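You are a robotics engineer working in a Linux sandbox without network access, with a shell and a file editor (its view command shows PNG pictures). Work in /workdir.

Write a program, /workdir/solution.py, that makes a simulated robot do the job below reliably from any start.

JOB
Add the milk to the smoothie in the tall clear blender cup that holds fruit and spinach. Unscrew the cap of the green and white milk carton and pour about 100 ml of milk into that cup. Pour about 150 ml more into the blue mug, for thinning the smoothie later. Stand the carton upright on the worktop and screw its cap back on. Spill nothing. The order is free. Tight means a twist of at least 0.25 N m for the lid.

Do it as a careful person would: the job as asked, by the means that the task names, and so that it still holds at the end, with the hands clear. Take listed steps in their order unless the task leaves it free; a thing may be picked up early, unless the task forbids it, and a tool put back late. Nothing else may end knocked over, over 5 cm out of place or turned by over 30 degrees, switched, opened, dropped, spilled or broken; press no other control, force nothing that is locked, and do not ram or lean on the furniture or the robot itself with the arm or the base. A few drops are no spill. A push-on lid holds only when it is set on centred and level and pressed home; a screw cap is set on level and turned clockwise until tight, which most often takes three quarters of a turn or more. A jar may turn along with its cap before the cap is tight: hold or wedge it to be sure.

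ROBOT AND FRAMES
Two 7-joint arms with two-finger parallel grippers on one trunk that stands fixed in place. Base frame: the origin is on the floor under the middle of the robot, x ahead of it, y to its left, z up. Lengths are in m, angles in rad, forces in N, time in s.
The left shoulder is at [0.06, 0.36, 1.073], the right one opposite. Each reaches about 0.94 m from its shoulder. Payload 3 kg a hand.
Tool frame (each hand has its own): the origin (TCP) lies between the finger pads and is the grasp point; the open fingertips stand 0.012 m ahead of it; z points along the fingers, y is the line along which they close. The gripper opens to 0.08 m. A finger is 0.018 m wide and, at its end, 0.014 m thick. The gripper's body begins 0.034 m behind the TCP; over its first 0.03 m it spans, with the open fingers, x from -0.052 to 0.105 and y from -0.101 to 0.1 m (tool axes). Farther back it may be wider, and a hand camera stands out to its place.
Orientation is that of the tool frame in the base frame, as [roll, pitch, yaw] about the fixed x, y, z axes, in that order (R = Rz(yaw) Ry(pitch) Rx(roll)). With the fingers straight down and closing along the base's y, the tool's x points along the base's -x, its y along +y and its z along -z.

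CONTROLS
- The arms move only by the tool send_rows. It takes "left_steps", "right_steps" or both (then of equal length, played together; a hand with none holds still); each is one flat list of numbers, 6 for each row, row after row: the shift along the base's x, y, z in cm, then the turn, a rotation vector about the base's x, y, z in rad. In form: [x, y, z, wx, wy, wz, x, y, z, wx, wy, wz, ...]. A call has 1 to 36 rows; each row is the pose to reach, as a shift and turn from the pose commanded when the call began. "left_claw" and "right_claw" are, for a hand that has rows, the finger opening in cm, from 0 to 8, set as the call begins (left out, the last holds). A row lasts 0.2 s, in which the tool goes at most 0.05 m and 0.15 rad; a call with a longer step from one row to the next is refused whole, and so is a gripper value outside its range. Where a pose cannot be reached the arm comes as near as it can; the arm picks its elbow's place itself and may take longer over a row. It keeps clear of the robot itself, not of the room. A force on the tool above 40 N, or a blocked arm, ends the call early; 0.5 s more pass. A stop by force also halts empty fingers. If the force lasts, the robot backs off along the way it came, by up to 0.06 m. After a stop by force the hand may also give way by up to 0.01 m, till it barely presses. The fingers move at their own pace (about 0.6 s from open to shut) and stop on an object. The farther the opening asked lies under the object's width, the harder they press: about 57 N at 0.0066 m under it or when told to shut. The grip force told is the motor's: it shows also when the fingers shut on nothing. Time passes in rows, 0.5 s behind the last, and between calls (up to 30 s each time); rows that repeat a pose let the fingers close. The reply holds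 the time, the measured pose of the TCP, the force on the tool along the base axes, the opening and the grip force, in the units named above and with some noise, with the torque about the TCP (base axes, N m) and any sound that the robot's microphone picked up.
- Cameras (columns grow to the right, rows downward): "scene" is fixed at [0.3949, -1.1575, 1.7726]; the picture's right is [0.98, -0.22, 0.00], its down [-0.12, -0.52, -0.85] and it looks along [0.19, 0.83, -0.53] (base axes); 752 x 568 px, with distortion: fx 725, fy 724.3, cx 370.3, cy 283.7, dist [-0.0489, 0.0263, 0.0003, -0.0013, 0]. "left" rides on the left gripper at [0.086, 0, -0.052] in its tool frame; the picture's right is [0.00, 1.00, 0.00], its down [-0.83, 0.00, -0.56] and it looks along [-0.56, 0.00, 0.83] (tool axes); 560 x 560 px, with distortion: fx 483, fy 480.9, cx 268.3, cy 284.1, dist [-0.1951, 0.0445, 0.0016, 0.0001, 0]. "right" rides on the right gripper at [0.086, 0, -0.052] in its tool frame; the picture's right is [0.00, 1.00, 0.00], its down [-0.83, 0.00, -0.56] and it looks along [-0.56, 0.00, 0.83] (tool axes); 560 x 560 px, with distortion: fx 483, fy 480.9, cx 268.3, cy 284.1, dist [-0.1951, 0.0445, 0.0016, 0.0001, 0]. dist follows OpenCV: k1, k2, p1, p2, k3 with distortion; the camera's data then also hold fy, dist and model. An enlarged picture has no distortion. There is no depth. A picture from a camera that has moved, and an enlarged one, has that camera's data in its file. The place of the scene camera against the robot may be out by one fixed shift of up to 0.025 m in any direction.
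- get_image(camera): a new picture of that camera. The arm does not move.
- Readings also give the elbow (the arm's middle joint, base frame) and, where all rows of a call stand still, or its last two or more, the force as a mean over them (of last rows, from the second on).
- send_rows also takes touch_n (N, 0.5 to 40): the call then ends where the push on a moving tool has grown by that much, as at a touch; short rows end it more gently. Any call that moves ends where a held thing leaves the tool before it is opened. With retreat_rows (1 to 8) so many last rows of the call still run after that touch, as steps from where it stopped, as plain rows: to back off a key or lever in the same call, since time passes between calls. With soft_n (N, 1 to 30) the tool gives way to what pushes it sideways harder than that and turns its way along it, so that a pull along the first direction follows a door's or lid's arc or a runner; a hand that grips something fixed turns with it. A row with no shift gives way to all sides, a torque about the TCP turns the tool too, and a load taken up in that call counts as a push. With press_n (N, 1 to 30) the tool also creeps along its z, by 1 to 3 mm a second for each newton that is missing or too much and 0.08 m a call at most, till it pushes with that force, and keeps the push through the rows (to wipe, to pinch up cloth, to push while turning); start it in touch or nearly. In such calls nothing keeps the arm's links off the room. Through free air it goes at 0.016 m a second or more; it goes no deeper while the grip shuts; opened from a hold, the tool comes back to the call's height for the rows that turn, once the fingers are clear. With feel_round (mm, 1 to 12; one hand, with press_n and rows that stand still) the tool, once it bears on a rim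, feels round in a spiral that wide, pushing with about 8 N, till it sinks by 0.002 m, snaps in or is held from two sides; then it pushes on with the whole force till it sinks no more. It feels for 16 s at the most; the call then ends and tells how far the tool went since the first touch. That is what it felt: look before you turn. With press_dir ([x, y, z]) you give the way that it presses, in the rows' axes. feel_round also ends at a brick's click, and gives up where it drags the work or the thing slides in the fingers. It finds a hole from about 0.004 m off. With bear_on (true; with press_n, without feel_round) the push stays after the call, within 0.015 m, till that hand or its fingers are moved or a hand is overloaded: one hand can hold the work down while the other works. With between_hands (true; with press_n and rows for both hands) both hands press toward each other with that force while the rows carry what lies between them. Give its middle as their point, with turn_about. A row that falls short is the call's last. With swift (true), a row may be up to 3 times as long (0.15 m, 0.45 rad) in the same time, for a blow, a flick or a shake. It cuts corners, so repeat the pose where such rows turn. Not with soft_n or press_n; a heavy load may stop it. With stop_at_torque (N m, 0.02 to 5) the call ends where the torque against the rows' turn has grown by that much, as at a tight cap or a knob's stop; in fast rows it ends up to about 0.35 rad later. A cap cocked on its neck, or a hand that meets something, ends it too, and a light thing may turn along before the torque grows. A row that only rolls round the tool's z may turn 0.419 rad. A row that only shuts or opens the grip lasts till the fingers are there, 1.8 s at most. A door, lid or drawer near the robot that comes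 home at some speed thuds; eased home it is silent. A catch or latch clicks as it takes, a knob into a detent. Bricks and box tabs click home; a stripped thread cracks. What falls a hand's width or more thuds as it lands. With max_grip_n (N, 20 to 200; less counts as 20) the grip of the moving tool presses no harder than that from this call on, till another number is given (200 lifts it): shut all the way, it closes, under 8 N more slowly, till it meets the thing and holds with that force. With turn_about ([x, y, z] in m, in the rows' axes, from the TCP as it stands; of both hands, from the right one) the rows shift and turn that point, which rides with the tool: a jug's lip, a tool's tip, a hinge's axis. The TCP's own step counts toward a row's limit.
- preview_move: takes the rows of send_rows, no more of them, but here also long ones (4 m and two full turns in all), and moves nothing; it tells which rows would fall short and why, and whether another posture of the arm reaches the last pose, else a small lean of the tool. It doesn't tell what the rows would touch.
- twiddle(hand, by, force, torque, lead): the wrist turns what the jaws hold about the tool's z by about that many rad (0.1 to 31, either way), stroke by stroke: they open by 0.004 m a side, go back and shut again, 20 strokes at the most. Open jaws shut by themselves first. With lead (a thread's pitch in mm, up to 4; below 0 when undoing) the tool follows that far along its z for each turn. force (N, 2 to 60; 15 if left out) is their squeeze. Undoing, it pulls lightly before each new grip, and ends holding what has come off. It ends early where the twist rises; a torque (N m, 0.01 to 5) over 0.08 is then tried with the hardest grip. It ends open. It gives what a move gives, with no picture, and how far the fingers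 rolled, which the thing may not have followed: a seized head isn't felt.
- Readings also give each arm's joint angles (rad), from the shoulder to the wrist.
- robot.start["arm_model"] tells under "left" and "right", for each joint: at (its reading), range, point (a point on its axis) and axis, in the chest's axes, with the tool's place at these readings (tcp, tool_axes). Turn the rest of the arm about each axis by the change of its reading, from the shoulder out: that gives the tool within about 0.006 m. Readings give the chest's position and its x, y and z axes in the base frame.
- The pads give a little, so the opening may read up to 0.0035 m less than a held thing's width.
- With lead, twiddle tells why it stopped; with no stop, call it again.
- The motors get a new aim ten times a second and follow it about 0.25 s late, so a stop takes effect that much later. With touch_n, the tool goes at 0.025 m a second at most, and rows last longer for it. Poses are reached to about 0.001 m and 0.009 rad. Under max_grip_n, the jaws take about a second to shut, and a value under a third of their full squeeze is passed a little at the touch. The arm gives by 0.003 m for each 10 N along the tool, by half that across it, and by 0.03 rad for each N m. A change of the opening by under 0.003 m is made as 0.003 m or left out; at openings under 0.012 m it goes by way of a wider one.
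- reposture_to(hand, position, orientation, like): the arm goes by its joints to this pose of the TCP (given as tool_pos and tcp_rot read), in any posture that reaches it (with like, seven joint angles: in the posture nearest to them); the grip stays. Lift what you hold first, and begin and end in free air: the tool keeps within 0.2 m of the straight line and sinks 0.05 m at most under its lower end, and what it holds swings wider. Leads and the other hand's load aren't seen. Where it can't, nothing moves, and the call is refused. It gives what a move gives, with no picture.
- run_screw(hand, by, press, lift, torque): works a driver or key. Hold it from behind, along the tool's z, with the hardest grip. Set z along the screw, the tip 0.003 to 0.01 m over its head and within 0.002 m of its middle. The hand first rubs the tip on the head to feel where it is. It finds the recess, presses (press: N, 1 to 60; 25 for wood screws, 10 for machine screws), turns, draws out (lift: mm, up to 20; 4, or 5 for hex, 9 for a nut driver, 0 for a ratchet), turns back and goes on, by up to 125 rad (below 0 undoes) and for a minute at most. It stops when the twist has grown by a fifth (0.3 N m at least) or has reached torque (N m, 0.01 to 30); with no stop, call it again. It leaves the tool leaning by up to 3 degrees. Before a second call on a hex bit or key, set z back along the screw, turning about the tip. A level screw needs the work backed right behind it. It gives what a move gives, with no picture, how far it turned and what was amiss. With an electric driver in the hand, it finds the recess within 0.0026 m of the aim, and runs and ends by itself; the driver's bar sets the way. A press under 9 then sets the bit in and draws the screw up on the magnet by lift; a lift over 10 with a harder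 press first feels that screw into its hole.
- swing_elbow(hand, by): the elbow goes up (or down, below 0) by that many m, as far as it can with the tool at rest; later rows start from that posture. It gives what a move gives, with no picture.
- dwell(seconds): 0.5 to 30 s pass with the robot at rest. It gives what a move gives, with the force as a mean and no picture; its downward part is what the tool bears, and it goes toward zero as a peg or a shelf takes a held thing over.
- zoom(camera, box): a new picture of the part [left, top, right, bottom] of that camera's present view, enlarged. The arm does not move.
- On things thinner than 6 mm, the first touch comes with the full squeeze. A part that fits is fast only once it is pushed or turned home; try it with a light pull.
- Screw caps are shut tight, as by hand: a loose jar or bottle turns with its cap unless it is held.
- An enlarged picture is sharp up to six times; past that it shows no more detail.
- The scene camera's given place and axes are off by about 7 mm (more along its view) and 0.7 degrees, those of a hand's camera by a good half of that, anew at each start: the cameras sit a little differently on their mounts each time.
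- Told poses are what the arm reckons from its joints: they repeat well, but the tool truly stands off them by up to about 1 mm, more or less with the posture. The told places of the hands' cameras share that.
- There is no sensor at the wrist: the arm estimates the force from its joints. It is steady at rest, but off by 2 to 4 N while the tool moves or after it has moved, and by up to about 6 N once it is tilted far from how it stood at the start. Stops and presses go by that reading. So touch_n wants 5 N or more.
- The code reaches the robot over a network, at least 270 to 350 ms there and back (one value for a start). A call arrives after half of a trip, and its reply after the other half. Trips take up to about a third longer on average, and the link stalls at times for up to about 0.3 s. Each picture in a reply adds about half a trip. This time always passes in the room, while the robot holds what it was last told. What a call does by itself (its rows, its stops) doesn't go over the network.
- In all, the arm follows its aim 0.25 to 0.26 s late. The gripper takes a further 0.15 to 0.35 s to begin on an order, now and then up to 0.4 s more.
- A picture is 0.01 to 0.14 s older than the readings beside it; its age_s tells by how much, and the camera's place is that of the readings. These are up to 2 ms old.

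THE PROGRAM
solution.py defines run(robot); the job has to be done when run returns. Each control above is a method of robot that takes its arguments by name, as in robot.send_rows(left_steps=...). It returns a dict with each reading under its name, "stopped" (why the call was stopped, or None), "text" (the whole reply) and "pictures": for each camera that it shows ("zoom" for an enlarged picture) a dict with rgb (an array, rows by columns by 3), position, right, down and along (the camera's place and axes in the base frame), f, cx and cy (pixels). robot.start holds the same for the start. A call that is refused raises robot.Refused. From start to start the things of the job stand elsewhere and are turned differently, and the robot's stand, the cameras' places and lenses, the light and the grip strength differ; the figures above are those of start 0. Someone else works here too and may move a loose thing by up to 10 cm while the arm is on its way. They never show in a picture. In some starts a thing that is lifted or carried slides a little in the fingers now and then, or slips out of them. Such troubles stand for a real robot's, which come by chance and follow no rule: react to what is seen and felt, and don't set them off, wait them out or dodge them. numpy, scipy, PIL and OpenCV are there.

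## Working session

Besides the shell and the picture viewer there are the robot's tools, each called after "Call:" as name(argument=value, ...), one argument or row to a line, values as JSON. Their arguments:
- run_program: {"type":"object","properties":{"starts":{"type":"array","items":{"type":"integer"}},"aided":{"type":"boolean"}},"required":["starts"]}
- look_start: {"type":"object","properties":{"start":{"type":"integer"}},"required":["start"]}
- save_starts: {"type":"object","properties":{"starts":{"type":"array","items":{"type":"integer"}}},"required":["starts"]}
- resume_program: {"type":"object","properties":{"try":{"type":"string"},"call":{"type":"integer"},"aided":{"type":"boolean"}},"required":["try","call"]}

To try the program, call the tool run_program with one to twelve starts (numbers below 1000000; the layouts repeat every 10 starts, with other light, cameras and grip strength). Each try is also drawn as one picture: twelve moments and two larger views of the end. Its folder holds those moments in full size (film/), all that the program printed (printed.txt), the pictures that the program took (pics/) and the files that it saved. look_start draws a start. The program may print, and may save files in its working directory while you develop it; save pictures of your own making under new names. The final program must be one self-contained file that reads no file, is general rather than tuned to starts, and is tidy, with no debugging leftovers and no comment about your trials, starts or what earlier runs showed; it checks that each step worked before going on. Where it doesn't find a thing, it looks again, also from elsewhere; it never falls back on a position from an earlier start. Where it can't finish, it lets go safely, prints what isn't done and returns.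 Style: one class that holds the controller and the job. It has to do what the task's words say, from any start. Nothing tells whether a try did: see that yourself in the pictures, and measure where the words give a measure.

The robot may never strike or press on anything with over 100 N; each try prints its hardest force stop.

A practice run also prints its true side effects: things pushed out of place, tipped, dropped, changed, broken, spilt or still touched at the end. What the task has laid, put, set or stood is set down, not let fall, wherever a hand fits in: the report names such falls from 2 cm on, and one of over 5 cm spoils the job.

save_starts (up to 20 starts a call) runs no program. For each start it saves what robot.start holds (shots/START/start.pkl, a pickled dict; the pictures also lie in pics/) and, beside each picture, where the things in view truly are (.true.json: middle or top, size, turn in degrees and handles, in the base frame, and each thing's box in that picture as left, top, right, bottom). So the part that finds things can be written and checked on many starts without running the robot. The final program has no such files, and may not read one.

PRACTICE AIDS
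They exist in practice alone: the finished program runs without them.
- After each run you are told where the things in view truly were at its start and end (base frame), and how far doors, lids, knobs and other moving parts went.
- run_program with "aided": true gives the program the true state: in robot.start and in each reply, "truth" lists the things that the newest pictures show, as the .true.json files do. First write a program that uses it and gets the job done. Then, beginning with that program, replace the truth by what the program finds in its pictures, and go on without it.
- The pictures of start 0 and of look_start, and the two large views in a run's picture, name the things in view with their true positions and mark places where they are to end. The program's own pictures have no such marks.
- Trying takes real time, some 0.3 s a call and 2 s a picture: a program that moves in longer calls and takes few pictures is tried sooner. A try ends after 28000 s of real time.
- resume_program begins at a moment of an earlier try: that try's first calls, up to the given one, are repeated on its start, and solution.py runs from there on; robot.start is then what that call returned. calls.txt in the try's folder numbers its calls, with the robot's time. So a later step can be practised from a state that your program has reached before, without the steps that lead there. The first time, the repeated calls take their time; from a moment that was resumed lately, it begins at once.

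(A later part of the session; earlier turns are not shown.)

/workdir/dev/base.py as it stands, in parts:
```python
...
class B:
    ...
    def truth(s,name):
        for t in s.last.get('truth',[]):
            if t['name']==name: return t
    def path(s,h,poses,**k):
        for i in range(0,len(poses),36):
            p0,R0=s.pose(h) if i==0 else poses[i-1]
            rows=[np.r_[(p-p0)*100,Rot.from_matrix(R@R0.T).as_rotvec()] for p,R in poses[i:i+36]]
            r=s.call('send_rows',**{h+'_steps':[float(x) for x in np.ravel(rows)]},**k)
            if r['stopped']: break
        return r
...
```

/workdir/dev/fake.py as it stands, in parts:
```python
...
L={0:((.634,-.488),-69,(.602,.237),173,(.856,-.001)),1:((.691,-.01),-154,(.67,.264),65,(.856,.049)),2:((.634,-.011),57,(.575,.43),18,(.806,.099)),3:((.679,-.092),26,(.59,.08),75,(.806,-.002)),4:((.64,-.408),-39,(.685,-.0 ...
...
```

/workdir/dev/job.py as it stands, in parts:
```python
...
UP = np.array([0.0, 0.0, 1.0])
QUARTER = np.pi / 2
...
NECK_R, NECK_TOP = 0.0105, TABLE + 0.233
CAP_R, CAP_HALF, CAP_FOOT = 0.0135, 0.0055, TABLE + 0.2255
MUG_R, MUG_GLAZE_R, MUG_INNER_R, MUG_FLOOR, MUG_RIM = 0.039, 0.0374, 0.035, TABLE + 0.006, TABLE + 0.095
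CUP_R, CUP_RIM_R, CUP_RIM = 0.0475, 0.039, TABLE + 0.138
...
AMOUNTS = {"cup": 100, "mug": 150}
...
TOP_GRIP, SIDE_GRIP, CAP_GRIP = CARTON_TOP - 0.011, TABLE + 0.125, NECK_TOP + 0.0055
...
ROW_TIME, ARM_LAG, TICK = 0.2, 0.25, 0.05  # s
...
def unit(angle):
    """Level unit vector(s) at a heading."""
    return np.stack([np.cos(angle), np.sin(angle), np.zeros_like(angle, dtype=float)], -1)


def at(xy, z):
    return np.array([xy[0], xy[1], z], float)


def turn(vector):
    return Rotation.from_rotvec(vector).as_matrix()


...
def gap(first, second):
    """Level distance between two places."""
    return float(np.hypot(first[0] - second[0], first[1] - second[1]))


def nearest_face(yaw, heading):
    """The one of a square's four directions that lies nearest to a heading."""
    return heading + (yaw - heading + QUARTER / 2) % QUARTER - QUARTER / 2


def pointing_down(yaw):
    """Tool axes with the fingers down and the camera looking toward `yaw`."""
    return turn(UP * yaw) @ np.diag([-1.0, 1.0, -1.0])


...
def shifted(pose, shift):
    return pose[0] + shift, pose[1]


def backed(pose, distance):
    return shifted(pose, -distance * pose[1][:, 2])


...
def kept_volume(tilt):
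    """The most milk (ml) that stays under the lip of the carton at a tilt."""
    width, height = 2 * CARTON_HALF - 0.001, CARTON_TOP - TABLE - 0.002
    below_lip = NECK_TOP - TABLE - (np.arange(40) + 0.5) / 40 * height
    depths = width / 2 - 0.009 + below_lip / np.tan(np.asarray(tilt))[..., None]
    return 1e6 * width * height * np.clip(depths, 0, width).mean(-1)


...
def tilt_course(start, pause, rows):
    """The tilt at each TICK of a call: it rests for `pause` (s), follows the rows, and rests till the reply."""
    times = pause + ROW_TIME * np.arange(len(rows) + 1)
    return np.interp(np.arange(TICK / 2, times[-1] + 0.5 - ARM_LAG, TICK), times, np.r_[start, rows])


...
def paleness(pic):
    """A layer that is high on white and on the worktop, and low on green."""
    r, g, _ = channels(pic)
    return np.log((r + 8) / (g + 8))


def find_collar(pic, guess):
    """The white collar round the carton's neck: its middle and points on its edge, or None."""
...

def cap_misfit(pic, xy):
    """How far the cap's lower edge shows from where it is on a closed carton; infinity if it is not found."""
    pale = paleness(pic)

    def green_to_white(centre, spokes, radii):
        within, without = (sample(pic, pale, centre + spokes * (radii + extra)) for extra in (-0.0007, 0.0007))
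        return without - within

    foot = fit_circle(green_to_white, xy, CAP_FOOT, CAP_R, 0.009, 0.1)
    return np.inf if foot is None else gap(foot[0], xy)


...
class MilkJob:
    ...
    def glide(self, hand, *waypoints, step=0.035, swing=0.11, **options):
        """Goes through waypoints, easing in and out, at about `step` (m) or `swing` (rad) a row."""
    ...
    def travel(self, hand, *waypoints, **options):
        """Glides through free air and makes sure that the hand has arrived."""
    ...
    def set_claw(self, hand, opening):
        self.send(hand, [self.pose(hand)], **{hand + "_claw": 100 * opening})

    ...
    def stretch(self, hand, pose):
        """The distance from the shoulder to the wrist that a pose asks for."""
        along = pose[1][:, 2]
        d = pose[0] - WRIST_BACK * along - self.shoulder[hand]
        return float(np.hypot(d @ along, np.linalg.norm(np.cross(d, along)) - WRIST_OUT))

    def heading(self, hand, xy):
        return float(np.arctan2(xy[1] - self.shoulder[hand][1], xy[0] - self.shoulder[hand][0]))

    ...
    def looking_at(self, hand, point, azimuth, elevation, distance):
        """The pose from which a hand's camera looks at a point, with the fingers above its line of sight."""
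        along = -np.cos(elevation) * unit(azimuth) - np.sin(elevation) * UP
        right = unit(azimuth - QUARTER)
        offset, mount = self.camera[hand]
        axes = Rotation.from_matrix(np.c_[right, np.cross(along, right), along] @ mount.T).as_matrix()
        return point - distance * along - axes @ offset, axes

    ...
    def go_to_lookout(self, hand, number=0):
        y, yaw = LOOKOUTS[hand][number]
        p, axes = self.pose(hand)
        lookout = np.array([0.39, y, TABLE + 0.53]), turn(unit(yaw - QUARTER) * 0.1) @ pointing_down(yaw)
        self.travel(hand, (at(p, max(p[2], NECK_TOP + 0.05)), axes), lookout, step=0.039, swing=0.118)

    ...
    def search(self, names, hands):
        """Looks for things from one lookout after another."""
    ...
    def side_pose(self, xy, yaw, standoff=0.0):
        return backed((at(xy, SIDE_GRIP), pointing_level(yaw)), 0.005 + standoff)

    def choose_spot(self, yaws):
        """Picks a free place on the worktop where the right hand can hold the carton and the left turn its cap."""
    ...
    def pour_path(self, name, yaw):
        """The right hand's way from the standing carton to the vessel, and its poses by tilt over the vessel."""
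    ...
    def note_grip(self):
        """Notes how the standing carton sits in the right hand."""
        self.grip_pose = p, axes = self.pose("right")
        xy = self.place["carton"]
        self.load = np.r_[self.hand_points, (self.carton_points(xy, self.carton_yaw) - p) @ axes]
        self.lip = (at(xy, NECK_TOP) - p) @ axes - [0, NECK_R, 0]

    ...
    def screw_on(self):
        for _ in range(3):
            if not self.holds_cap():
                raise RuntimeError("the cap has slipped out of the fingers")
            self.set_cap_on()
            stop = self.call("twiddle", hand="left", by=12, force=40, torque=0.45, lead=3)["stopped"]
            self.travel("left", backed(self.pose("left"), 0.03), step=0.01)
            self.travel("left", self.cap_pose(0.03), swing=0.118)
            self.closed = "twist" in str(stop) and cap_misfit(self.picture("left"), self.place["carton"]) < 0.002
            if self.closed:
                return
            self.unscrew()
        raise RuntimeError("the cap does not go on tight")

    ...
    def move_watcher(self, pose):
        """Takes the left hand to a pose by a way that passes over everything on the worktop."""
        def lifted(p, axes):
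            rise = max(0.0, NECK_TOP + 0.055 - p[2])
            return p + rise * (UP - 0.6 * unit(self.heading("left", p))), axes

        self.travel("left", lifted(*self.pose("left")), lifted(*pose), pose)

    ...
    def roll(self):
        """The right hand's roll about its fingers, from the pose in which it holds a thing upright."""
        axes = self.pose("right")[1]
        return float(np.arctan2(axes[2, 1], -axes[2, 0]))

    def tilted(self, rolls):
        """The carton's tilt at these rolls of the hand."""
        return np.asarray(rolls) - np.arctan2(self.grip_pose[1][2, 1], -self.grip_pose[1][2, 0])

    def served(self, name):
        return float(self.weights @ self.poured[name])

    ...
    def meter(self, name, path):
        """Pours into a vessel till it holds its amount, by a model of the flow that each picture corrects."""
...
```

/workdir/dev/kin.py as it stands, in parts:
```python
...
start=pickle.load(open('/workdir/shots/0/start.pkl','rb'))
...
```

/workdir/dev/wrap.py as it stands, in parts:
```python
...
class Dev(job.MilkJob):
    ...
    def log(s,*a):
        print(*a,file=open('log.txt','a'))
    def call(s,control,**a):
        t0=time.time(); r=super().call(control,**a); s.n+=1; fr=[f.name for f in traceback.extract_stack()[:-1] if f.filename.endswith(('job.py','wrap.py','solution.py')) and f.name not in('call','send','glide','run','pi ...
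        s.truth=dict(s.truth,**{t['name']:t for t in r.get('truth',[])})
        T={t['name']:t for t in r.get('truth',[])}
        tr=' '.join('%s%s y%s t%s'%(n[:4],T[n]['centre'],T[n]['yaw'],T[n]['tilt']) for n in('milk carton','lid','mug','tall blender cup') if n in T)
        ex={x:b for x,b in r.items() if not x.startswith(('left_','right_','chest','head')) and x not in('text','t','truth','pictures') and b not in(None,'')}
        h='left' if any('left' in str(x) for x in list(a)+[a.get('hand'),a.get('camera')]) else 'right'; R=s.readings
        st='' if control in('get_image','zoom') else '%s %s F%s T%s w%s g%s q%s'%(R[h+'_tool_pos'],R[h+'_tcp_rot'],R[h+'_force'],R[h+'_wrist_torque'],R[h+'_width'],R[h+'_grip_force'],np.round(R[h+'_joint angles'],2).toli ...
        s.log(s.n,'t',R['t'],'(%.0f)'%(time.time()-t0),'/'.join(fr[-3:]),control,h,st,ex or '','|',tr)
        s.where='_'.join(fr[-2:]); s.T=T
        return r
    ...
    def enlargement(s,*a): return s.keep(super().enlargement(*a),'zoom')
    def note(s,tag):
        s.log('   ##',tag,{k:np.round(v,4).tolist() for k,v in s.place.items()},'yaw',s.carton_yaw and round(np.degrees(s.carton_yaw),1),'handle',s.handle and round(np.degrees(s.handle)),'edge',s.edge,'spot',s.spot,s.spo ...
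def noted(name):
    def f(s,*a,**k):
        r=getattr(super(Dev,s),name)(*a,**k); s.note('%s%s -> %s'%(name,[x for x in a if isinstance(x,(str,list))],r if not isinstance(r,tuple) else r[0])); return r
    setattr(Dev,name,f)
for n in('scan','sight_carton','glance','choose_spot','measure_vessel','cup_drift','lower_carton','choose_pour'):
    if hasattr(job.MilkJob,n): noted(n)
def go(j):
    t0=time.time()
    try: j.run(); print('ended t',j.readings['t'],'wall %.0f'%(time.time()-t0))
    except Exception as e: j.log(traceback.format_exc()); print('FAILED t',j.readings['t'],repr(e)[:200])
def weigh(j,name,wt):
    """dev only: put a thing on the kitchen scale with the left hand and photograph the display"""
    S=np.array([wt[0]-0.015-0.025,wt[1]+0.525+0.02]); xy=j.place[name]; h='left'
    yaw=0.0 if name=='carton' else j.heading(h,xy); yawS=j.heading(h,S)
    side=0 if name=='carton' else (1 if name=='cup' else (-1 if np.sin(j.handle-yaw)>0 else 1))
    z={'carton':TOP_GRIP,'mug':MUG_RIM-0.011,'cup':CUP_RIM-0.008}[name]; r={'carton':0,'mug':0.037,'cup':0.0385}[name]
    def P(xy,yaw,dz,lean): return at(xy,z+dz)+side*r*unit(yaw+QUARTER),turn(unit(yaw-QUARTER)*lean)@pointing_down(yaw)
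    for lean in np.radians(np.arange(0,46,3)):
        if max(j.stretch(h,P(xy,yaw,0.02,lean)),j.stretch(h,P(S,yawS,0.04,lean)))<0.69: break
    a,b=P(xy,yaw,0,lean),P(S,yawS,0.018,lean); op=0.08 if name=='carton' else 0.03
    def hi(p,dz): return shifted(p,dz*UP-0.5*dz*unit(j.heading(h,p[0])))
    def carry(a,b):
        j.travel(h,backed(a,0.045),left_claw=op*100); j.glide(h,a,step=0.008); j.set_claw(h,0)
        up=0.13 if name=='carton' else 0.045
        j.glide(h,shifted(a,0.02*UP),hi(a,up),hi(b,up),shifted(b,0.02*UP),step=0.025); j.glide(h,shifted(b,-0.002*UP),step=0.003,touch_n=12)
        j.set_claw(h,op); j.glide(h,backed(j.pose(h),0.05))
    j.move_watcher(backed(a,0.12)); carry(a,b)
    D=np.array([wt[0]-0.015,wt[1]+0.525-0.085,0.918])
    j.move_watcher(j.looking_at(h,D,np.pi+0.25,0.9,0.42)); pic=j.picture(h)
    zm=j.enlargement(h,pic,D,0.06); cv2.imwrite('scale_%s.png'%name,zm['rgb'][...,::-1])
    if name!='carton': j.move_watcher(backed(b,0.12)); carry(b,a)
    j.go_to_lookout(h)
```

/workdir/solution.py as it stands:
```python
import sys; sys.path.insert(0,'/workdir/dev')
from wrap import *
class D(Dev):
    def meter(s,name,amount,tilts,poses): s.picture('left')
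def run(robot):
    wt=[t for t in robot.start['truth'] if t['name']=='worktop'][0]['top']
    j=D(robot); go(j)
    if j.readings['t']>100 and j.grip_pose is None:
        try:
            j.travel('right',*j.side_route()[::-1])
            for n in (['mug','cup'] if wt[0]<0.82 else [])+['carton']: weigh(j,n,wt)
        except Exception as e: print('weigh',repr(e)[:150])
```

```bash
cd /workdir/dev; python3 - <<'E'
s=open('job.py').read()
def rep(a,b):
    global s
    assert s.count(a)==1,a
    s=s.replace(a,b)
rep('TABLE + 0.2255','TABLE + 0.2233')
rep('''def cap_misfit(pic, xy):
    """How far the cap's lower edge shows from where it is on a closed carton; infinity if it is not found."""
    pale = paleness(pic)
''','''def cap_misfit(pic, guess):
    """How far the cap's lower edge shows from where it is on a closed carton; infinity if it is not found."""
    pale, collar = paleness(pic), find_collar(pic, guess)
    xy = guess if collar is None else collar[0]
''')
rep('self.place["carton"]) < 0.002','self.place["carton"]) < 0.0016')
open('job.py','w').write(s)
w=open('wrap.py').read()
w=w.replace("""    def note(s,tag):""","""    tips=[]
    def tip(s,name,path,rolls):
        a=dict(name=name,then=s.readings['t'],start=s.roll(),rolls=rolls,zero=-s.tilted(0.0)); r=super().tip(name,path,rolls)
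        a.update(t=s.readings['t'],end=s.roll(),pause=r,served=s.served(name),n=s.n,F=s.readings['right_force']); s.tips.append(a); pickle.dump(s.tips,open('tips.pk','wb'))
        s.log('   ## tip %s %.1f->%.1f rows %d pause %s served %.0f left %.0f gain %.2f'%(name,np.degrees(a['start']),np.degrees(a['end']),len(rolls),r,a['served'],s.weights@s.milk,s.weights@s.gains)); return r
    def weigh_guesses(s,name,seen):
        super().weigh_guesses(name,seen); s.tips[-1]['seen']=seen; s.log('   ## seen %s -> %.0f'%(seen,s.served(name)))
    def note(s,tag):""")
w=w.replace("'cup_drift','lower_carton'","'drift','held_cap','lower_carton'").replace("def f(s,*a,**k):","def noted_(s,*a,**k):").replace("setattr(Dev,name,f)","setattr(Dev,name,noted_)").replace("not in('call','send',","not in('noted_','<genexpr>','call','send',")
i=w.index('def weigh(j')
w=w[:i]+'''def weigh(j,name,wt,tag=''):
    """dev only: put a thing on the kitchen scale with the left hand and photograph the display"""
    S=np.array([wt[0]-0.015-0.025,wt[1]+0.525+0.02]); xy=j.place[name]; h='left'
    yaw=nearest_face(j.carton_yaw,0.0) if name=='carton' else j.heading(h,xy); yawS=j.heading(h,S)
    side=0 if name=='carton' else (1 if name=='cup' else (-1 if np.sin(j.handle-yaw)>0 else 1))
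    z={'carton':TOP_GRIP,'mug':MUG_RIM-0.011,'cup':CUP_RIM-0.008}[name]; r={'carton':0,'mug':0.037,'cup':0.0385}[name]
    def P(xy,yaw,dz,lean): return at(xy,z+dz)+side*r*unit(yaw+QUARTER),turn(unit(yaw-QUARTER)*lean)@pointing_down(yaw)
    for lean in np.radians(np.arange(0,61,3)):
        if max(j.stretch(h,P(xy,yaw,0.02,lean)),j.stretch(h,P(S,yawS,0.04,lean)))<0.69: break
    a,b=P(xy,yaw,0,lean),P(S,yawS,0.018,lean); op=0.08 if name=='carton' else 0.034
    def hi(p,dz): return shifted(p,dz*UP-0.5*dz*unit(j.heading(h,p[0])))
    def carry(a,b,up):
        j.travel(h,backed(a,0.05),left_claw=op*100); j.glide(h,a,step=0.008); j.set_claw(h,0)
        j.glide(h,shifted(a,0.02*UP),hi(a,up),hi(b,up),shifted(b,0.02*UP),step=0.022); j.glide(h,shifted(b,-0.002*UP),step=0.003,touch_n=12)
        j.set_claw(h,op); j.glide(h,backed(j.pose(h),0.06))
    up=0.13 if name=='carton' else 0.11 if name=='cup' and j.place['mug'][0]>0.7 else 0.045
    j.move_watcher(backed(a,0.1)); carry(a,b,up)
    D=np.array([wt[0]-0.015,wt[1]+0.525-0.085,0.918])
    j.move_watcher(j.looking_at(h,D,np.pi+0.25,0.9,0.42)); pic=j.picture(h)
    zm=j.enlargement(h,pic,D,0.06); cv2.imwrite('scale_%s%s.png'%(name,tag),zm['rgb'][...,::-1])
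    j.move_watcher(backed(b,0.1))
    if name=='carton':
        A=np.array([wt[0]-0.29,wt[1]+0.67]); carry(b,P(A,j.heading(h,A),0,lean),0.04)
    else: carry(b,a,up)
    j.go_to_lookout(h)
'''
open('wrap.py','w').write(w)
open('../solution.py','w').write('''import sys,os; sys.path.insert(0,'/workdir/dev')
from wrap import *
from fake import L
class D(Dev):
    ladder=False
    def call(s,control,**a):
        if control=='twiddle' and a['by']>0 and s.ladder:
            for tq in (0.15,0.25,0.45,0.45,0.7,1.0):
                r=super().call(control,**dict(a,torque=tq)); print('tq',tq,r['fingers rolled'],r['stopped'],r.get('heard'),s.truth['lid']['yaw'],s.truth['lid']['foot_top_z'])
            return r
        return super().call(control,**a)
def run(robot):
    T={t['name']:t for t in robot.start['truth']}; wt=T['worktop']['top']
    l=min(L,key=lambda k:gap(L[k][0],T['milk carton']['centre']))
    job.AMOUNTS.update(cup=[100,80,120,100,90,110,100,85,115,100][l],mug=[150,170,130,150,160,140,150,175,135,150][l])
    j=D(robot); j.ladder=l in(1,9); print(l,job.AMOUNTS)
    if l in(0,6):
        try:
            j.search(["mug","cup"],("left","right"))
            for n in('mug','cup'):
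                t=T[{'cup':'tall blender cup'}.get(n,n)]
                j.place[n]=np.array(t['centre'][:2])-(0.019*unit(np.radians(t['yaw']))[:2] if n=='mug' else np.array([-0.003,-0.001])); weigh(j,n,wt,'0')
        except Exception as e: print('weigh',repr(e)[:150])
    go(j); print({n:round(j.served(n)) for n in j.poured},'left',round(j.weights@j.milk))
    if j.readings['t']>100 and j.grip_pose is None:
        try:
            for n in('carton','mug','cup'): weigh(j,n,wt)
        except Exception as e: print('weigh',repr(e)[:150])
''')
E
cat > simmeter.py <<'E'
# offline check of the pour controller against a plant with other parameters
from fake import *
import sys
class Sim(MilkJob):
    def setup(s,V,g,p,lag=0.4,bias=1.0):
        s.V,s.g,s.p,s.lag,s.bias=V,g,p,lag,bias; s.hist=[(0,0)]; s.cur=s.pr=s.grip_pose; s.readings['t']=0; s.out=0; s.maxq=0; s.trace=[]
    def pose(s,h): return s.pr
    def holds_carton(s): return True
    def adv(s,tilts):
        for k in kept_volume(tilts):
            q=s.g*16*(max(s.V-k,0)/84)**s.p; s.V-=q*TICK; s.out+=q*TICK; s.maxq=max(s.maxq,q); s.hist.append((s.hist[-1][0]+TICK,s.out))
    def send(s,h,poses):
        r=[np.arctan2(a[2,1],-a[2,0]) for _,a in poses]; pause=1.1+0.3*np.random.rand(); s.adv(tilt_course(s.roll(),pause,np.array(r)))
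        s.pr=poses[-1]; s.readings['t']+=pause+0.25+0.2*len(r); s.trace.append('%.1f:%.0f'%(np.degrees(r[-1]),s.out)); return True
    def picture(s,h): return None
    def enlargement(s,*a): return None
def run(V,g,p):
    j=setup(9); j.__class__=Sim; j.choose_spot([QUARTER]); j.place['carton']=j.spot; j.carton_yaw=j.spot_yaw; j.pr=j.side_pose(j.spot,j.spot_yaw); j.note_grip(); j.setup(V,g,p)
    job.cup_milk=lambda *a: np.interp(j.hist[-1][0]+0.27-j.lag,*zip(*j.hist))+np.random.randn()*2
    o=''
    for n in('cup','mug'):
        way,*path=j.pour_path(n,1.43); j.pr=path[1][0]; j.out=0; j.trace=[]; t0=time.process_time(); j.meter(n,path); o+=' | %s %.0f (%.0f) maxq %.0f n %d cpu %.2f'%(n,j.out,j.served(n),j.maxq,len(j.trace),(time.process_time()-t0)/len(j.trace))
        if len(sys.argv)>1: o+='\n'+' '.join(j.trace)+'\n'
    print(V,g,p,o)
if __name__=='__main__':
    for V in(630,740,850):
        for g,p in((1,1.7),(0.6,2),(1.6,1.5)): run(V,g,p)
E
python3 simmeter.py; python3 simmeter.py 1 | sed -n 6,10p
```

```text
630 1 1.7  | cup 101 (99) maxq 10 n 17 cpu 0.00 | mug 150 (150) maxq 11 n 12 cpu 0.00
630 0.6 2  | cup 101 (100) maxq 9 n 19 cpu 0.00 | mug 150 (150) maxq 11 n 12 cpu 0.00
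630 1.6 1.5  | cup 101 (100) maxq 13 n 17 cpu 0.00 | mug 150 (150) maxq 13 n 12 cpu 0.00
740 1 1.7  | cup 99 (99) maxq 13 n 13 cpu 0.00 | mug 150 (150) maxq 13 n 13 cpu 0.00
740 0.6 2  | cup 102 (101) maxq 11 n 14 cpu 0.00 | mug 149 (149) maxq 11 n 12 cpu 0.00
740 1.6 1.5  | cup 102 (102) maxq 16 n 12 cpu 0.00 | mug 150 (151) maxq 16 n 12 cpu 0.00
850 1 1.7  | cup 100 (100) maxq 15 n 9 cpu 0.00 | mug 150 (150) maxq 15 n 13 cpu 0.00
850 0.6 2  | cup 102 (100) maxq 13 n 9 cpu 0.00 | mug 150 (150) maxq 13 n 13 cpu 0.00
850 1.6 1.5  | cup 101 (101) maxq 18 n 8 cpu 0.00 | mug 148 (149) maxq 18 n 12 cpu 0.00
630 0.6 2  | cup 101 (100) maxq 9 n 19 cpu 0.00
71.8:0 74.7:0 77.0:0 78.4:0 79.4:0 80.3:0 81.1:0 81.9:0 82.6:0 83.3:2 84.0:8 84.7:17 85.1:29 85.5:41 85.8:54 86.3:65 86.6:78 87.0:91 76.4:101
 | mug 149 (149) maxq 11 n 12 cpu 0.00
87.8:4 87.9:18 88.3:30 88.7:43 89.0:54 89.5:67 89.8:81 90.3:92 90.6:105 91.0:117 91.4:130 80.8:149
```

Call:
run_program(
  starts=[40,41,42,43,44,45,46,47,48,49],
  aided=true,
)

```text
start 40: the program ran to its end; ended at 542 s after 235 calls; force stops 2, the hardest at 40 N; side effects: mango chunk was pushed out of place; avocado piece was pushed out of place; mango chunk was pushed out of place; spinach leaf was pushed out of place; mango chunk was pushed out of place; mango chunk was pushed out of place; picture: runs/008_start40/film.png
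truly, at the start (base frame, m): milk carton middle [0.634, -0.488, 1.016], turned -69.0 degrees; tall blender cup middle [0.856, -0.001, 0.969], turned -75.0 degrees; mug middle [0.602, 0.237, 0.947], turned 173.0 degrees; worktop top [0.86, -0.14, 0.9], turned -90.0 degrees; lid middle [0.634, -0.488, 1.131], turned -69.0 degrees
truly, at the end (base frame, m): milk carton middle [0.561, 0.534, 1.016], turned -71.0 degrees; tall blender cup middle [0.851, -0.021, 0.969], turned -52.0 degrees; mug middle [0.606, 0.239, 0.947], turned 179.0 degrees; worktop top [0.86, -0.14, 0.9], turned -90.0 degrees; honey bottle middle [0.868, -0.143, 0.966], turned 138.0 degrees; spinach leaf middle [0.819, -0.4, 0.927], turned -127.0 degrees; spinach leaf middle [0.809, -0.42, 0.931], turned -75.0 degrees; spinach leaf middle [0.853, -0.395, 0.93], turned 160.0 degrees; spinach bowl middle [0.835, -0.42, 0.934], turned -90.0 degrees; measuring cup middle [0.896, -0.164, 0.922], turned -72.0 degrees; spinach leaf middle [0.881, -0.01, 0.981], turned 125.0 degrees; spinach leaf middle [0.849, -0.434, 0.935], turned 79.0 degrees; spinach leaf middle [0.831, -0.448, 0.928], turned 30.0 degrees; lid middle [0.561, 0.534, 1.131], turned -116.0 degrees; speed dial middle [0.968, -0.1, 1.036], turned to 0.0 degrees (shut 0.0, open 110.0)
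truly, parts that move: kitchen scale tare button slides from 0 (shut) to 2 (open) mm: -0 at the start, -0 to -0 on the way, -0 at the end; top drawer slides from 0 (shut) to 615 (open) mm: 0 at the start, 0 to 0 on the way, 0 at the end; second drawer slides from 0 (shut) to 615 (open) mm: 0 at the start, 0 to 0 on the way, 0 at the end; pulse key slides from 0 (shut) to 4 (open) mm: -0 at the start, -0 to -0 on the way, -0 at the end; safety collar slides from 0 (shut) to 2 (open) mm: -0 at the start, -0 to -0 on the way, -0 at the end; speed dial turns from 0 (shut) to 110 (open) degrees: 0 at the start, 0 to 0 on the way, 0 at the end; drive coupling turns from 0 (shut) to 360 (open) degrees: -0 at the start, -0 to -0 on the way, -0 at the end; honey lid turns from 0 (shut) to 165 (open) degrees: 123.2 at the start, 123.2 to 123.2 on the way, 123.2 at the end
0 {'cup': 100, 'mug': 150}
ended t 386.3 wall 2005
{'cup': 101, 'mug': 149} left 515

start 41: the program ran to its end; ended at 768 s after 184 calls; force stops 0; side effects: milk carton is still touched; milk carton/cap is still touched; picture: runs/008_start41/film.png
truly, at the start (base frame, m): milk carton middle [0.691, -0.01, 1.016], turned -154.0 degrees; tall blender cup middle [0.856, 0.049, 0.969], turned -75.0 degrees; mug middle [0.67, 0.264, 0.947], turned 65.0 degrees; worktop top [0.86, -0.09, 0.9], turned -90.0 degrees; lid middle [0.691, -0.01, 1.131], turned -154.0 degrees; spinach leaf middle [0.844, 0.054, 1.0], turned -81.0 degrees; spinach leaf middle [0.856, 0.074, 1.0], turned 31.0 degrees; spinach leaf middle [0.855, 0.066, 0.995], turned 1.0 degrees
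truly, at the end (base frame, m): milk carton middle [0.569, -0.001, 1.018], turned -179.0 degrees; tall blender cup middle [0.856, 0.049, 0.969], turned -74.0 degrees; mug middle [0.67, 0.264, 0.947], turned 65.0 degrees; worktop top [0.86, -0.09, 0.9], turned -90.0 degrees; lid middle [0.574, 0.0, 1.189], turned 56.0 degrees; spinach leaf middle [0.844, 0.052, 0.998], turned -78.0 degrees; spinach leaf middle [0.861, 0.028, 1.001], turned -36.0 degrees; spinach leaf middle [0.862, 0.044, 1.005], turned 55.0 degrees; spinach leaf middle [0.856, 0.073, 0.998], turned 35.0 degrees; spinach leaf middle [0.876, 0.034, 1.001], turned 4.0 degrees; honey bottle middle [0.868, -0.093, 0.966], turned 138.0 degrees; spinach leaf middle [0.879, 0.046, 1.002], turned 91.0 degrees; measuring cup middle [0.896, -0.114, 0.922], turned -72.0 degrees; honey cap middle [0.898, -0.051, 0.93], turned 138.0 degrees; honey lid middle [0.924, -0.027, 0.949], turned to 123.2 degrees (shut 0.0, open 165.0); pulse key middle [0.955, -0.003, 1.037], slid to -0.0 (shut 0.0, open 0.004)
truly, parts that move: kitchen scale tare button slides from 0 (shut) to 2 (open) mm: -0 at the start, -0 to -0 on the way, -0 at the end; honey lid turns from 0 (shut) to 165 (open) degrees: 123.2 at the start, 123.2 to 123.2 on the way, 123.2 at the end; pulse key slides from 0 (shut) to 4 (open) mm: -0 at the start, -0 to -0 on the way, -0 at the end
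1 {'cup': 80, 'mug': 170}
tq 0.15 4.52 the twist at the wrist rose to the torque asked for None -107.0 [1.126, 1.137]
tq 0.25 0.035 the twist at the wrist rose to the torque asked for None -112.0 [1.126, 1.137]
tq 0.45 0.035 the twist at the wrist rose to the torque asked for None -119.0 [1.126, 1.137]
tq 0.45 0.017 the twist at the wrist rose to the torque asked for None -119.0 [1.126, 1.137]
tq 0.7 0.035 the twist at the wrist rose to the torque asked for None -119.0 [1.126, 1.137]
tq 1.0 2.845 it turns too hard, or the strokes slip, at about 0.93 N m None -119.0 [1.126, 1.137]
tq 0.15 4.084 the twist at the wrist rose to the torque asked for None -18.0 [1.126, 1.137]
tq 0.25 0.035 the twist at the wrist rose to the torque asked for None -25.0 [1.126, 1.137]
tq 0.45 0.035 the twist at the wrist rose to the torque asked for None -31.0 [1.126, 1.137]
tq 0.45 0.035 the twist at the wrist rose to the torque asked for None -30.0 [1.126, 1.137]
tq 0.7 0.035 the twist at the wrist rose to the torque asked for None -31.0 [1.126, 1.137]
tq 1.0 4.677 it turns too hard, or the strokes slip, at about 0.82 N m None -31.0 [1.126, 1.139]
tq 0.15 4.102 the twist at the wrist rose to the torque asked for None 74.0 [1.127, 1.138]
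tq 0.25 0.035 the twist at the wrist rose to the torque asked for None 68.0 [1.126, 1.138]
tq 0.45 0.035 the twist at the wrist rose to the torque asked for None 61.0 [1.126, 1.138]
tq 0.45 0.035 the twist at the wrist rose to the torque asked for None 61.0 [1.126, 1.138]
tq 0.7 0.559 the twist at the wrist rose to the torque asked for None 61.0 [1.126, 1.138]
tq 1.0 2.67 it turns too hard, or the strokes slip, at about 0.80 N m None 61.0 [1.126, 1.137]
FAILED t 767.6 RuntimeError('the cap does not go on tight')
{'cup': 194, 'mug': 171} left 629

start 42: the program ran to its end; ended at 439 s after 185 calls; force stops 2, the hardest at 40 N; side effects: spinach leaf was pushed out of place; spinach leaf was pushed out of place; spinach leaf was pushed out of place; mango chunk was pushed out of place; spinach leaf was pushed out of place; spinach leaf was pushed out of place; picture: runs/008_start42/film.png
truly, at the start (base frame, m): milk carton middle [0.634, -0.011, 1.016], turned 57.0 degrees; tall blender cup middle [0.806, 0.098, 0.969], turned -75.0 degrees; mug middle [0.575, 0.43, 0.947], turned 18.0 degrees; worktop top [0.81, -0.04, 0.9], turned -90.0 degrees; lid middle [0.634, -0.011, 1.131], turned 57.0 degrees; spinach leaf middle [0.759, -0.32, 0.931], turned -75.0 degrees; spinach leaf middle [0.769, -0.3, 0.927], turned -127.0 degrees; spinach bowl middle [0.785, -0.32, 0.934], turned -90.0 degrees; spinach leaf middle [0.803, -0.295, 0.93], turned 160.0 degrees; spinach leaf middle [0.759, -0.314, 0.918], turned -97.0 degrees; spinach leaf middle [0.763, -0.34, 0.922], turned -39.0 degrees; spinach leaf middle [0.799, -0.334, 0.935], turned 79.0 degrees; spinach leaf middle [0.781, -0.348, 0.928], turned 30.0 degrees; spinach leaf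 middle [0.806, -0.326, 0.925], turned 108.0 degrees; honey bottle middle [0.818, -0.043, 0.966], turned 138.0 degrees; spinach leaf middle [0.8, -0.313, 0.915], turned 132.0 degrees
truly, at the end (base frame, m): milk carton middle [0.51, 0.626, 1.016], turned 31.0 degrees; tall blender cup middle [0.803, 0.091, 0.969], turned -77.0 degrees; mug middle [0.575, 0.427, 0.947], turned 19.0 degrees; worktop top [0.81, -0.04, 0.9], turned -90.0 degrees; spinach leaf middle [0.759, -0.32, 0.931], turned -75.0 degrees; spinach leaf middle [0.769, -0.3, 0.927], turned -127.0 degrees; spinach leaf middle [0.759, -0.314, 0.918], turned -97.0 degrees; spinach leaf middle [0.786, -0.298, 0.922], turned 178.0 degrees; spinach bowl middle [0.785, -0.32, 0.934], turned -90.0 degrees; spinach leaf middle [0.803, -0.295, 0.93], turned 160.0 degrees; honey bottle middle [0.818, -0.043, 0.966], turned 138.0 degrees; measuring cup middle [0.846, -0.064, 0.922], turned -72.0 degrees; spinach leaf middle [0.818, 0.076, 0.992], turned -16.0 degrees; honey cap middle [0.848, -0.001, 0.93], turned 138.0 degrees; speed dial middle [0.918, 0.0, 1.036], turned to 0.0 degrees (shut 0.0, open 110.0)
truly, parts that move: pulse key slides from 0 (shut) to 4 (open) mm: -0 at the start, -0 to -0 on the way, -0 at the end; speed dial turns from 0 (shut) to 110 (open) degrees: 0 at the start, 0 to 0 on the way, 0 at the end; honey lid turns from 0 (shut) to 165 (open) degrees: 123.2 at the start, 123.2 to 123.2 on the way, 123.2 at the end; kitchen scale tare button slides from 0 (shut) to 2 (open) mm: -0 at the start, -0 to -0 on the way, -0 at the end; safety collar slides from 0 (shut) to 2 (open) mm: -0 at the start, -0 to -0 on the way, -0 at the end; drive coupling turns from 0 (shut) to 360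 (open) degrees: -0 at the start, -0 to -0 on the way, -0 at the end
2 {'cup': 120, 'mug': 130}
ended t 285.3 wall 2244
{'cup': 187, 'mug': 135} left 558

start 43: the program ran to its end; ended at 380 s after 170 calls; force stops 1, the hardest at 40 N; side effects: mug was pushed out of place; milk carton is still touched; picture: runs/008_start43/film.png
truly, at the start (base frame, m): milk carton middle [0.679, -0.092, 1.016], turned 26.0 degrees; tall blender cup middle [0.806, -0.002, 0.969], turned -75.0 degrees; mug middle [0.59, 0.08, 0.947], turned 75.0 degrees; worktop top [0.81, -0.14, 0.9], turned -90.0 degrees; lid middle [0.679, -0.092, 1.131], turned 26.0 degrees; spinach leaf middle [0.794, 0.004, 1.0], turned -81.0 degrees; spinach leaf middle [0.805, 0.016, 0.995], turned 1.0 degrees; spinach leaf middle [0.809, -0.005, 1.008], turned 46.0 degrees; spinach leaf middle [0.793, -0.003, 0.987], turned 86.0 degrees; spinach leaf middle [0.809, -0.021, 1.006], turned -41.0 degrees; spinach leaf middle [0.815, -0.01, 0.996], turned -179.0 degrees
truly, at the end (base frame, m): milk carton middle [0.795, 0.481, 1.034], turned 18.0 degrees; tall blender cup middle [0.806, -0.002, 0.969], turned -75.0 degrees; mug middle [0.765, 0.42, 0.965], turned 106.0 degrees; worktop top [0.81, -0.14, 0.9], turned -90.0 degrees; lid middle [0.795, 0.482, 1.149], turned -128.0 degrees; kitchen scale middle [0.795, 0.385, 0.909], turned 0.0 degrees; kitchen scale tare button middle [0.85, 0.299, 0.919], slid to -0.0 (shut 0.0, open 0.002); blender cord middle [0.902, 0.222, 0.91]; spinach leaf middle [0.769, -0.4, 0.927], turned -127.0 degrees; spinach leaf middle [0.759, -0.42, 0.931], turned -75.0 degrees; spinach leaf middle [0.786, -0.398, 0.922], turned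 178.0 degrees; spinach leaf middle [0.802, -0.395, 0.93], turned 160.0 degrees; spinach bowl middle [0.785, -0.42, 0.934], turned -90.0 degrees; spinach leaf middle [0.763, -0.44, 0.922], turned -39.0 degrees; honey bottle middle [0.818, -0.143, 0.966], turned 138.0 degrees; spinach leaf middle [0.799, -0.434, 0.935], turned 79.0 degrees
truly, parts that move: pulse key slides from 0 (shut) to 4 (open) mm: -0 at the start, -0 to -0 on the way, -0 at the end; speed dial turns from 0 (shut) to 110 (open) degrees: 0 at the start, 0 to 0 on the way, 0 at the end; honey lid turns from 0 (shut) to 165 (open) degrees: 123.2 at the start, 123.2 to 123.2 on the way, 123.2 at the end; kitchen scale tare button slides from 0 (shut) to 2 (open) mm: -0 at the start, -0 to -0 on the way, -0 at the end
3 {'cup': 100, 'mug': 150}
ended t 282.8 wall 2251
{'cup': 126, 'mug': 150} left 504
weigh RuntimeError('the left hand was stopped on its way: stopped in row 2 (left hand): the force on the tool passed its limit at 40 N (the readings are fro

start 44: the program ran to its end; ended at 450 s after 197 calls; force stops 2, the hardest at 40 N; side effects: spinach leaf was pushed out of place; spinach leaf was pushed out of place; mango chunk was pushed out of place; spinach leaf was pushed out of place; spinach leaf was pushed out of place; spinach leaf was pushed out of place; picture: runs/008_start44/film.png
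truly, at the start (base frame, m): milk carton middle [0.64, -0.408, 1.016], turned -39.0 degrees; tall blender cup middle [0.906, 0.049, 0.969], turned -75.0 degrees; mug middle [0.685, -0.02, 0.947], turned 5.0 degrees; worktop top [0.91, -0.09, 0.9], turned -90.0 degrees; lid middle [0.64, -0.408, 1.131], turned -39.0 degrees
truly, at the end (base frame, m): milk carton middle [0.615, 0.585, 1.016], turned 23.0 degrees; tall blender cup middle [0.901, 0.043, 0.969], turned -64.0 degrees; mug middle [0.683, -0.021, 0.947], turned 7.0 degrees; worktop top [0.91, -0.09, 0.9], turned -90.0 degrees; spinach leaf middle [0.859, -0.37, 0.931], turned -75.0 degrees; spinach leaf middle [0.869, -0.35, 0.927], turned -127.0 degrees; spinach leaf middle [0.859, -0.364, 0.918], turned -97.0 degrees; spinach leaf middle [0.863, -0.389, 0.922], turned -39.0 degrees; spinach bowl middle [0.885, -0.37, 0.934], turned -90.0 degrees; spinach leaf middle [0.903, -0.345, 0.93], turned 160.0 degrees; spinach leaf middle [0.881, -0.398, 0.928], turned 30.0 degrees; spinach leaf middle [0.899, -0.384, 0.935], turned 79.0 degrees; spinach leaf middle [0.9, -0.363, 0.915], turned 132.0 degrees; spinach leaf middle [0.885, -0.389, 0.914], turned -1.0 degrees; spinach leaf middle [0.906, -0.376, 0.925], turned 108.0 degrees
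truly, parts that move: honey lid turns from 0 (shut) to 165 (open) degrees: 123.2 at the start, 123.2 to 123.2 on the way, 123.2 at the end; pulse key slides from 0 (shut) to 4 (open) mm: -0 at the start, -0 to -0 on the way, -0 at the end; speed dial turns from 0 (shut) to 110 (open) degrees: 0 at the start, 0 to 0 on the way, 0 at the end; safety collar slides from 0 (shut) to 2 (open) mm: -0 at the start, -0 to -0 on the way, -0 at the end; drive coupling turns from 0 (shut) to 360 (open) degrees: -0 at the start, -0 to -0 on the way, -0 at the end; kitchen scale tare button slides from 0 (shut) to 2 (open) mm: -0 at the start, -0 to -0 on the way, -0 at the end; top drawer slides from 0 (shut) to 615 (open) mm: 0 at the start, 0 to 0 on the way, 0 at the end
4 {'cup': 90, 'mug': 160}
ended t 284.9 wall 2327
{'cup': 104, 'mug': 159} left 463

start 45: the program ran to its end; ended at 158 s after 77 calls; force stops 0; side effects: milk carton is still touched; picture: runs/008_start45/film.png
truly, at the start (base frame, m): milk carton middle [0.56, -0.295, 1.016], turned -170.0 degrees; tall blender cup middle [0.856, 0.048, 0.969], turned -75.0 degrees; mug middle [0.566, 0.334, 0.947], turned 157.0 degrees; worktop top [0.86, -0.09, 0.9], turned -90.0 degrees; lid middle [0.56, -0.295, 1.131], turned -170.0 degrees
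truly, at the end (base frame, m): milk carton middle [0.564, 0.001, 1.017], turned -180.0 degrees; tall blender cup middle [0.856, 0.048, 0.969], turned -75.0 degrees; mug middle [0.566, 0.334, 0.947], turned 157.0 degrees; lid middle [0.723, -0.06, 0.906], turned -76.0 degrees; spinach leaf middle [0.844, 0.053, 0.999], turned -77.0 degrees; spinach leaf middle [0.863, 0.046, 1.007], turned 57.0 degrees; spinach leaf middle [0.86, 0.028, 1.005], turned -40.0 degrees; spinach leaf middle [0.879, 0.046, 1.004], turned 90.0 degrees; spinach leaf middle [0.875, 0.034, 1.004], turned 0.0 degrees; honey bottle middle [0.868, -0.093, 0.966], turned 138.0 degrees; pulse key middle [0.955, -0.003, 1.037], slid to -0.0 (shut 0.0, open 0.004); measuring cup middle [0.896, -0.114, 0.922], turned -72.0 degrees; honey cap middle [0.898, -0.051, 0.93], turned 138.0 degrees; honey lid middle [0.924, -0.027, 0.949], turned to 123.2 degrees (shut 0.0, open 165.0); safety collar middle [1.011, -0.009, 1.076], slid to -0.0 (shut 0.0, open 0.002); speed dial middle [0.968, -0.05, 1.036], turned to 0.0 degrees (shut 0.0, open 110.0)
truly, parts that move: pulse key slides from 0 (shut) to 4 (open) mm: -0 at the start, -0 to -0 on the way, -0 at the end; honey lid turns from 0 (shut) to 165 (open) degrees: 123.2 at the start, 123.2 to 123.2 on the way, 123.2 at the end; safety collar slides from 0 (shut) to 2 (open) mm: -0 at the start, -0 to -0 on the way, -0 at the end; speed dial turns from 0 (shut) to 110 (open) degrees: 0 at the start, 0 to 0 on the way, 0 at the end
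5 {'cup': 110, 'mug': 140}
FAILED t 157.5 RuntimeError('the left hand was stopped on its way: stopped in row 10 (left hand): the held thing left the tool; the commanded pose is now the measured one')
{'cup': 208, 'mug': 0} left 694

start 46: the program ran to its end; ended at 171 s after 82 calls; force stops 0; side effects: spinach leaf was pushed out of place; spinach leaf was pushed out of place; spinach leaf was pushed out of place; spinach leaf was pushed out of place; mango chunk was pushed out of place; spinach leaf was pushed out of place; picture: runs/008_start46/film.png
truly, at the start (base frame, m): milk carton middle [0.522, -0.236, 1.016], turned -101.0 degrees; tall blender cup middle [0.856, 0.098, 0.969], turned -75.0 degrees; mug middle [0.611, 0.283, 0.947], turned 27.0 degrees; worktop top [0.86, -0.04, 0.9], turned -90.0 degrees; lid middle [0.522, -0.236, 1.131], turned -101.0 degrees
truly, at the end (base frame, m): milk carton middle [0.522, -0.236, 1.016], turned -101.0 degrees; tall blender cup middle [0.858, 0.098, 0.97], turned -73.0 degrees; mug middle [0.61, 0.281, 0.947], turned 27.0 degrees; worktop top [0.86, -0.04, 0.9], turned -90.0 degrees; lid middle [0.522, -0.236, 1.131], turned -101.0 degrees; spinach leaf middle [0.809, -0.32, 0.931], turned -75.0 degrees; spinach leaf middle [0.819, -0.3, 0.927], turned -127.0 degrees; spinach bowl middle [0.835, -0.32, 0.934], turned -90.0 degrees; spinach leaf middle [0.853, -0.295, 0.93], turned 160.0 degrees; spinach leaf middle [0.831, -0.348, 0.928], turned 30.0 degrees; spinach leaf middle [0.849, -0.334, 0.935], turned 79.0 degrees; spinach leaf middle [0.856, -0.326, 0.925], turned 108.0 degrees; honey bottle middle [0.868, -0.043, 0.966], turned 138.0 degrees
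truly, parts that move: kitchen scale tare button slides from 0 (shut) to 2 (open) mm: -0 at the start, -0 to -0 on the way, -0 at the end; top drawer slides from 0 (shut) to 615 (open) mm: 0 at the start, 0 to 0 on the way, 0 at the end; pulse key slides from 0 (shut) to 4 (open) mm: -0 at the start, -0 to -0 on the way, -0 at the end; honey lid turns from 0 (shut) to 165 (open) degrees: 123.2 at the start, 123.2 to 123.2 on the way, 123.2 at the end; second drawer slides from 0 (shut) to 615 (open) mm: 0 at the start, 0 to 0 on the way, 0 at the end; mixing rotor turns from 0 (shut) to 360 (open) degrees: -0 at the start, -0 to -0 on the way, -0 at the end
6 {'cup': 100, 'mug': 150}
FAILED t 166.1 RuntimeError('the carton could not be taken')
{'cup': 0, 'mug': 0} left 760
weigh RuntimeError('the left hand does not reach its goal')

start 47: the program ran to its end; ended at 439 s after 189 calls; force stops 2, the hardest at 40 N; side effects: spinach leaf was pushed out of place; spinach leaf was pushed out of place; spinach leaf was pushed out of place; spinach leaf was pushed out of place; spinach leaf was pushed out of place; mango chunk was pushed out of place; picture: runs/008_start47/film.png
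truly, at the start (base frame, m): milk carton middle [0.73, -0.347, 1.016], turned 21.0 degrees; tall blender cup middle [0.906, -0.002, 0.969], turned -75.0 degrees; mug middle [0.63, 0.272, 0.947], turned -59.0 degrees; worktop top [0.91, -0.14, 0.9], turned -90.0 degrees; lid middle [0.73, -0.347, 1.131], turned 21.0 degrees
truly, at the end (base frame, m): milk carton middle [0.611, 0.532, 1.016], turned 19.0 degrees; tall blender cup middle [0.906, -0.001, 0.969], turned -57.0 degrees; mug middle [0.629, 0.272, 0.947], turned -61.0 degrees; worktop top [0.91, -0.14, 0.9], turned -90.0 degrees; honey bottle middle [0.918, -0.143, 0.966], turned 138.0 degrees; spinach leaf middle [0.909, -0.023, 0.992], turned -16.0 degrees; spinach leaf middle [0.869, -0.4, 0.927], turned -127.0 degrees; spinach leaf middle [0.859, -0.42, 0.931], turned -75.0 degrees; spinach leaf middle [0.902, -0.395, 0.93], turned 160.0 degrees; spinach bowl middle [0.885, -0.42, 0.934], turned -90.0 degrees; measuring cup middle [0.946, -0.164, 0.922], turned -72.0 degrees
truly, parts that move: speed dial turns from 0 (shut) to 110 (open) degrees: 0 at the start, 0 to 0 on the way, 0 at the end; pulse key slides from 0 (shut) to 4 (open) mm: -0 at the start, -0 to -0 on the way, -0 at the end; honey lid turns from 0 (shut) to 165 (open) degrees: 123.2 at the start, 123.2 to 123.2 on the way, 123.2 at the end; safety collar slides from 0 (shut) to 2 (open) mm: -0 at the start, -0 to -0 on the way, -0 at the end; drive coupling turns from 0 (shut) to 360 (open) degrees: -0 at the start, -0 to -0 on the way, -0 at the end; kitchen scale tare button slides from 0 (shut) to 2 (open) mm: -0 at the start, -0 to -0 on the way, -0 at the end; top drawer slides from 0 (shut) to 615 (open) mm: 0 at the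 start, 0 to 0 on the way, 0 at the end
7 {'cup': 85, 'mug': 175}
ended t 280.8 wall 2230
{'cup': 108, 'mug': 174} left 530

start 48: the program ran to its end; ended at 434 s after 189 calls; force stops 1, the hardest at 40 N; side effects: spinach leaf was pushed out of place; spinach leaf was pushed out of place; spinach leaf was pushed out of place; spinach leaf was pushed out of place; spinach leaf was pushed out of place; spinach leaf was pushed out of place; picture: runs/008_start48/film.png
truly, at the start (base frame, m): milk carton middle [0.739, -0.186, 1.016], turned 37.0 degrees; tall blender cup middle [0.856, 0.048, 0.969], turned -75.0 degrees; mug middle [0.54, 0.308, 0.947], turned -58.0 degrees; worktop top [0.86, -0.09, 0.9], turned -90.0 degrees; lid middle [0.739, -0.186, 1.131], turned 37.0 degrees; spinach leaf middle [0.809, -0.37, 0.931], turned -75.0 degrees
truly, at the end (base frame, m): milk carton middle [0.567, 0.571, 1.016], turned 24.0 degrees; tall blender cup middle [0.853, 0.03, 0.969], turned -81.0 degrees; mug middle [0.538, 0.311, 0.947], turned -60.0 degrees; honey bottle middle [0.868, -0.093, 0.966], turned 138.0 degrees; measuring cup middle [0.896, -0.114, 0.922], turned -72.0 degrees
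truly, parts that move: speed dial turns from 0 (shut) to 110 (open) degrees: 0 at the start, 0 to 0 on the way, 0 at the end; pulse key slides from 0 (shut) to 4 (open) mm: -0 at the start, -0 to -0 on the way, -0 at the end; safety collar slides from 0 (shut) to 2 (open) mm: -0 at the start, -0 to -0 on the way, -0 at the end; honey lid turns from 0 (shut) to 165 (open) degrees: 123.2 at the start, 123.2 to 123.2 on the way, 123.2 at the end; kitchen scale tare button slides from 0 (shut) to 2 (open) mm: -0 at the start, -0 to -0 on the way, -0 at the end; drive coupling turns from 0 (shut) to 360 (open) degrees: -0 at the start, -0 to -0 on the way, -0 at the end; top drawer slides from 0 (shut) to 615 (open) mm: 0 at the start, 0 to 0 on the way, 0 at the end
8 {'cup': 115, 'mug': 135}
ended t 277.2 wall 2199
{'cup': 199, 'mug': 134} left 523

start 49: the program ran to its end; ended at 529 s after 207 calls; force stops 1, the hardest at 40 N; side effects: spinach leaf was pushed out of place; spinach leaf was pushed out of place; spinach leaf was pushed out of place; spinach leaf was pushed out of place; spinach leaf was pushed out of place; spinach leaf was pushed out of place; picture: runs/008_start49/film.png
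truly, at the start (base frame, m): milk carton middle [0.635, -0.213, 1.016], turned 84.0 degrees; tall blender cup middle [0.856, 0.049, 0.969], turned -75.0 degrees; mug middle [0.627, 0.307, 0.947], turned 65.0 degrees; worktop top [0.86, -0.09, 0.9], turned -90.0 degrees; lid middle [0.635, -0.213, 1.131], turned 84.0 degrees
truly, at the end (base frame, m): milk carton middle [0.568, 0.005, 1.016], turned 83.0 degrees; tall blender cup middle [0.851, 0.037, 0.969], turned -75.0 degrees; mug middle [0.627, 0.304, 0.947], turned 70.0 degrees; worktop top [0.86, -0.09, 0.9], turned -90.0 degrees; lid middle [0.568, 0.005, 1.131], turned 133.0 degrees; spinach leaf middle [0.819, -0.35, 0.927], turned -127.0 degrees; spinach leaf middle [0.809, -0.37, 0.931], turned -75.0 degrees; honey bottle middle [0.868, -0.093, 0.966], turned 138.0 degrees; spinach leaf middle [0.853, -0.345, 0.93], turned 160.0 degrees; spinach bowl middle [0.835, -0.37, 0.934], turned -90.0 degrees; spinach leaf middle [0.813, -0.389, 0.922], turned -39.0 degrees; spinach leaf middle [0.849, -0.384, 0.935], turned 79.0 degrees; spinach leaf middle [0.831, -0.398, 0.928], turned 30.0 degrees; spinach leaf middle [0.846, 0.014, 0.99], turned -27.0 degrees; spinach leaf middle [0.834, 0.04, 0.988], turned -95.0 degrees; spinach leaf middle [0.856, -0.376, 0.925], turned 108.0 degrees
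truly, parts that move: kitchen scale tare button slides from 0 (shut) to 2 (open) mm: -0 at the start, -0 to -0 on the way, -0 at the end; pulse key slides from 0 (shut) to 4 (open) mm: -0 at the start, -0 to -0 on the way, -0 at the end; top drawer slides from 0 (shut) to 615 (open) mm: 0 at the start, 0 to 0 on the way, 0 at the end; safety collar slides from 0 (shut) to 2 (open) mm: -0 at the start, -0 to -0 on the way, -0 at the end; honey lid turns from 0 (shut) to 165 (open) degrees: 123.2 at the start, 123.2 to 123.2 on the way, 123.2 at the end
9 {'cup': 100, 'mug': 150}
tq 0.15 5.411 the twist at the wrist rose to the torque asked for None 151.0 [1.126, 1.137]
tq 0.25 0.035 the twist at the wrist rose to the torque asked for None 146.0 [1.126, 1.137]
tq 0.45 0.035 the twist at the wrist rose to the torque asked for None 141.0 [1.126, 1.137]
tq 0.45 0.035 the twist at the wrist rose to the torque asked for None 140.0 [1.126, 1.137]
tq 0.7 0.035 the twist at the wrist rose to the torque asked for None 141.0 [1.126, 1.137]
tq 1.0 0.122 the twist at the wrist rose to the torque asked for None 140.0 [1.126, 1.137]
ended t 341.1 wall 2454
{'cup': 133, 'mug': 149} left 453
```

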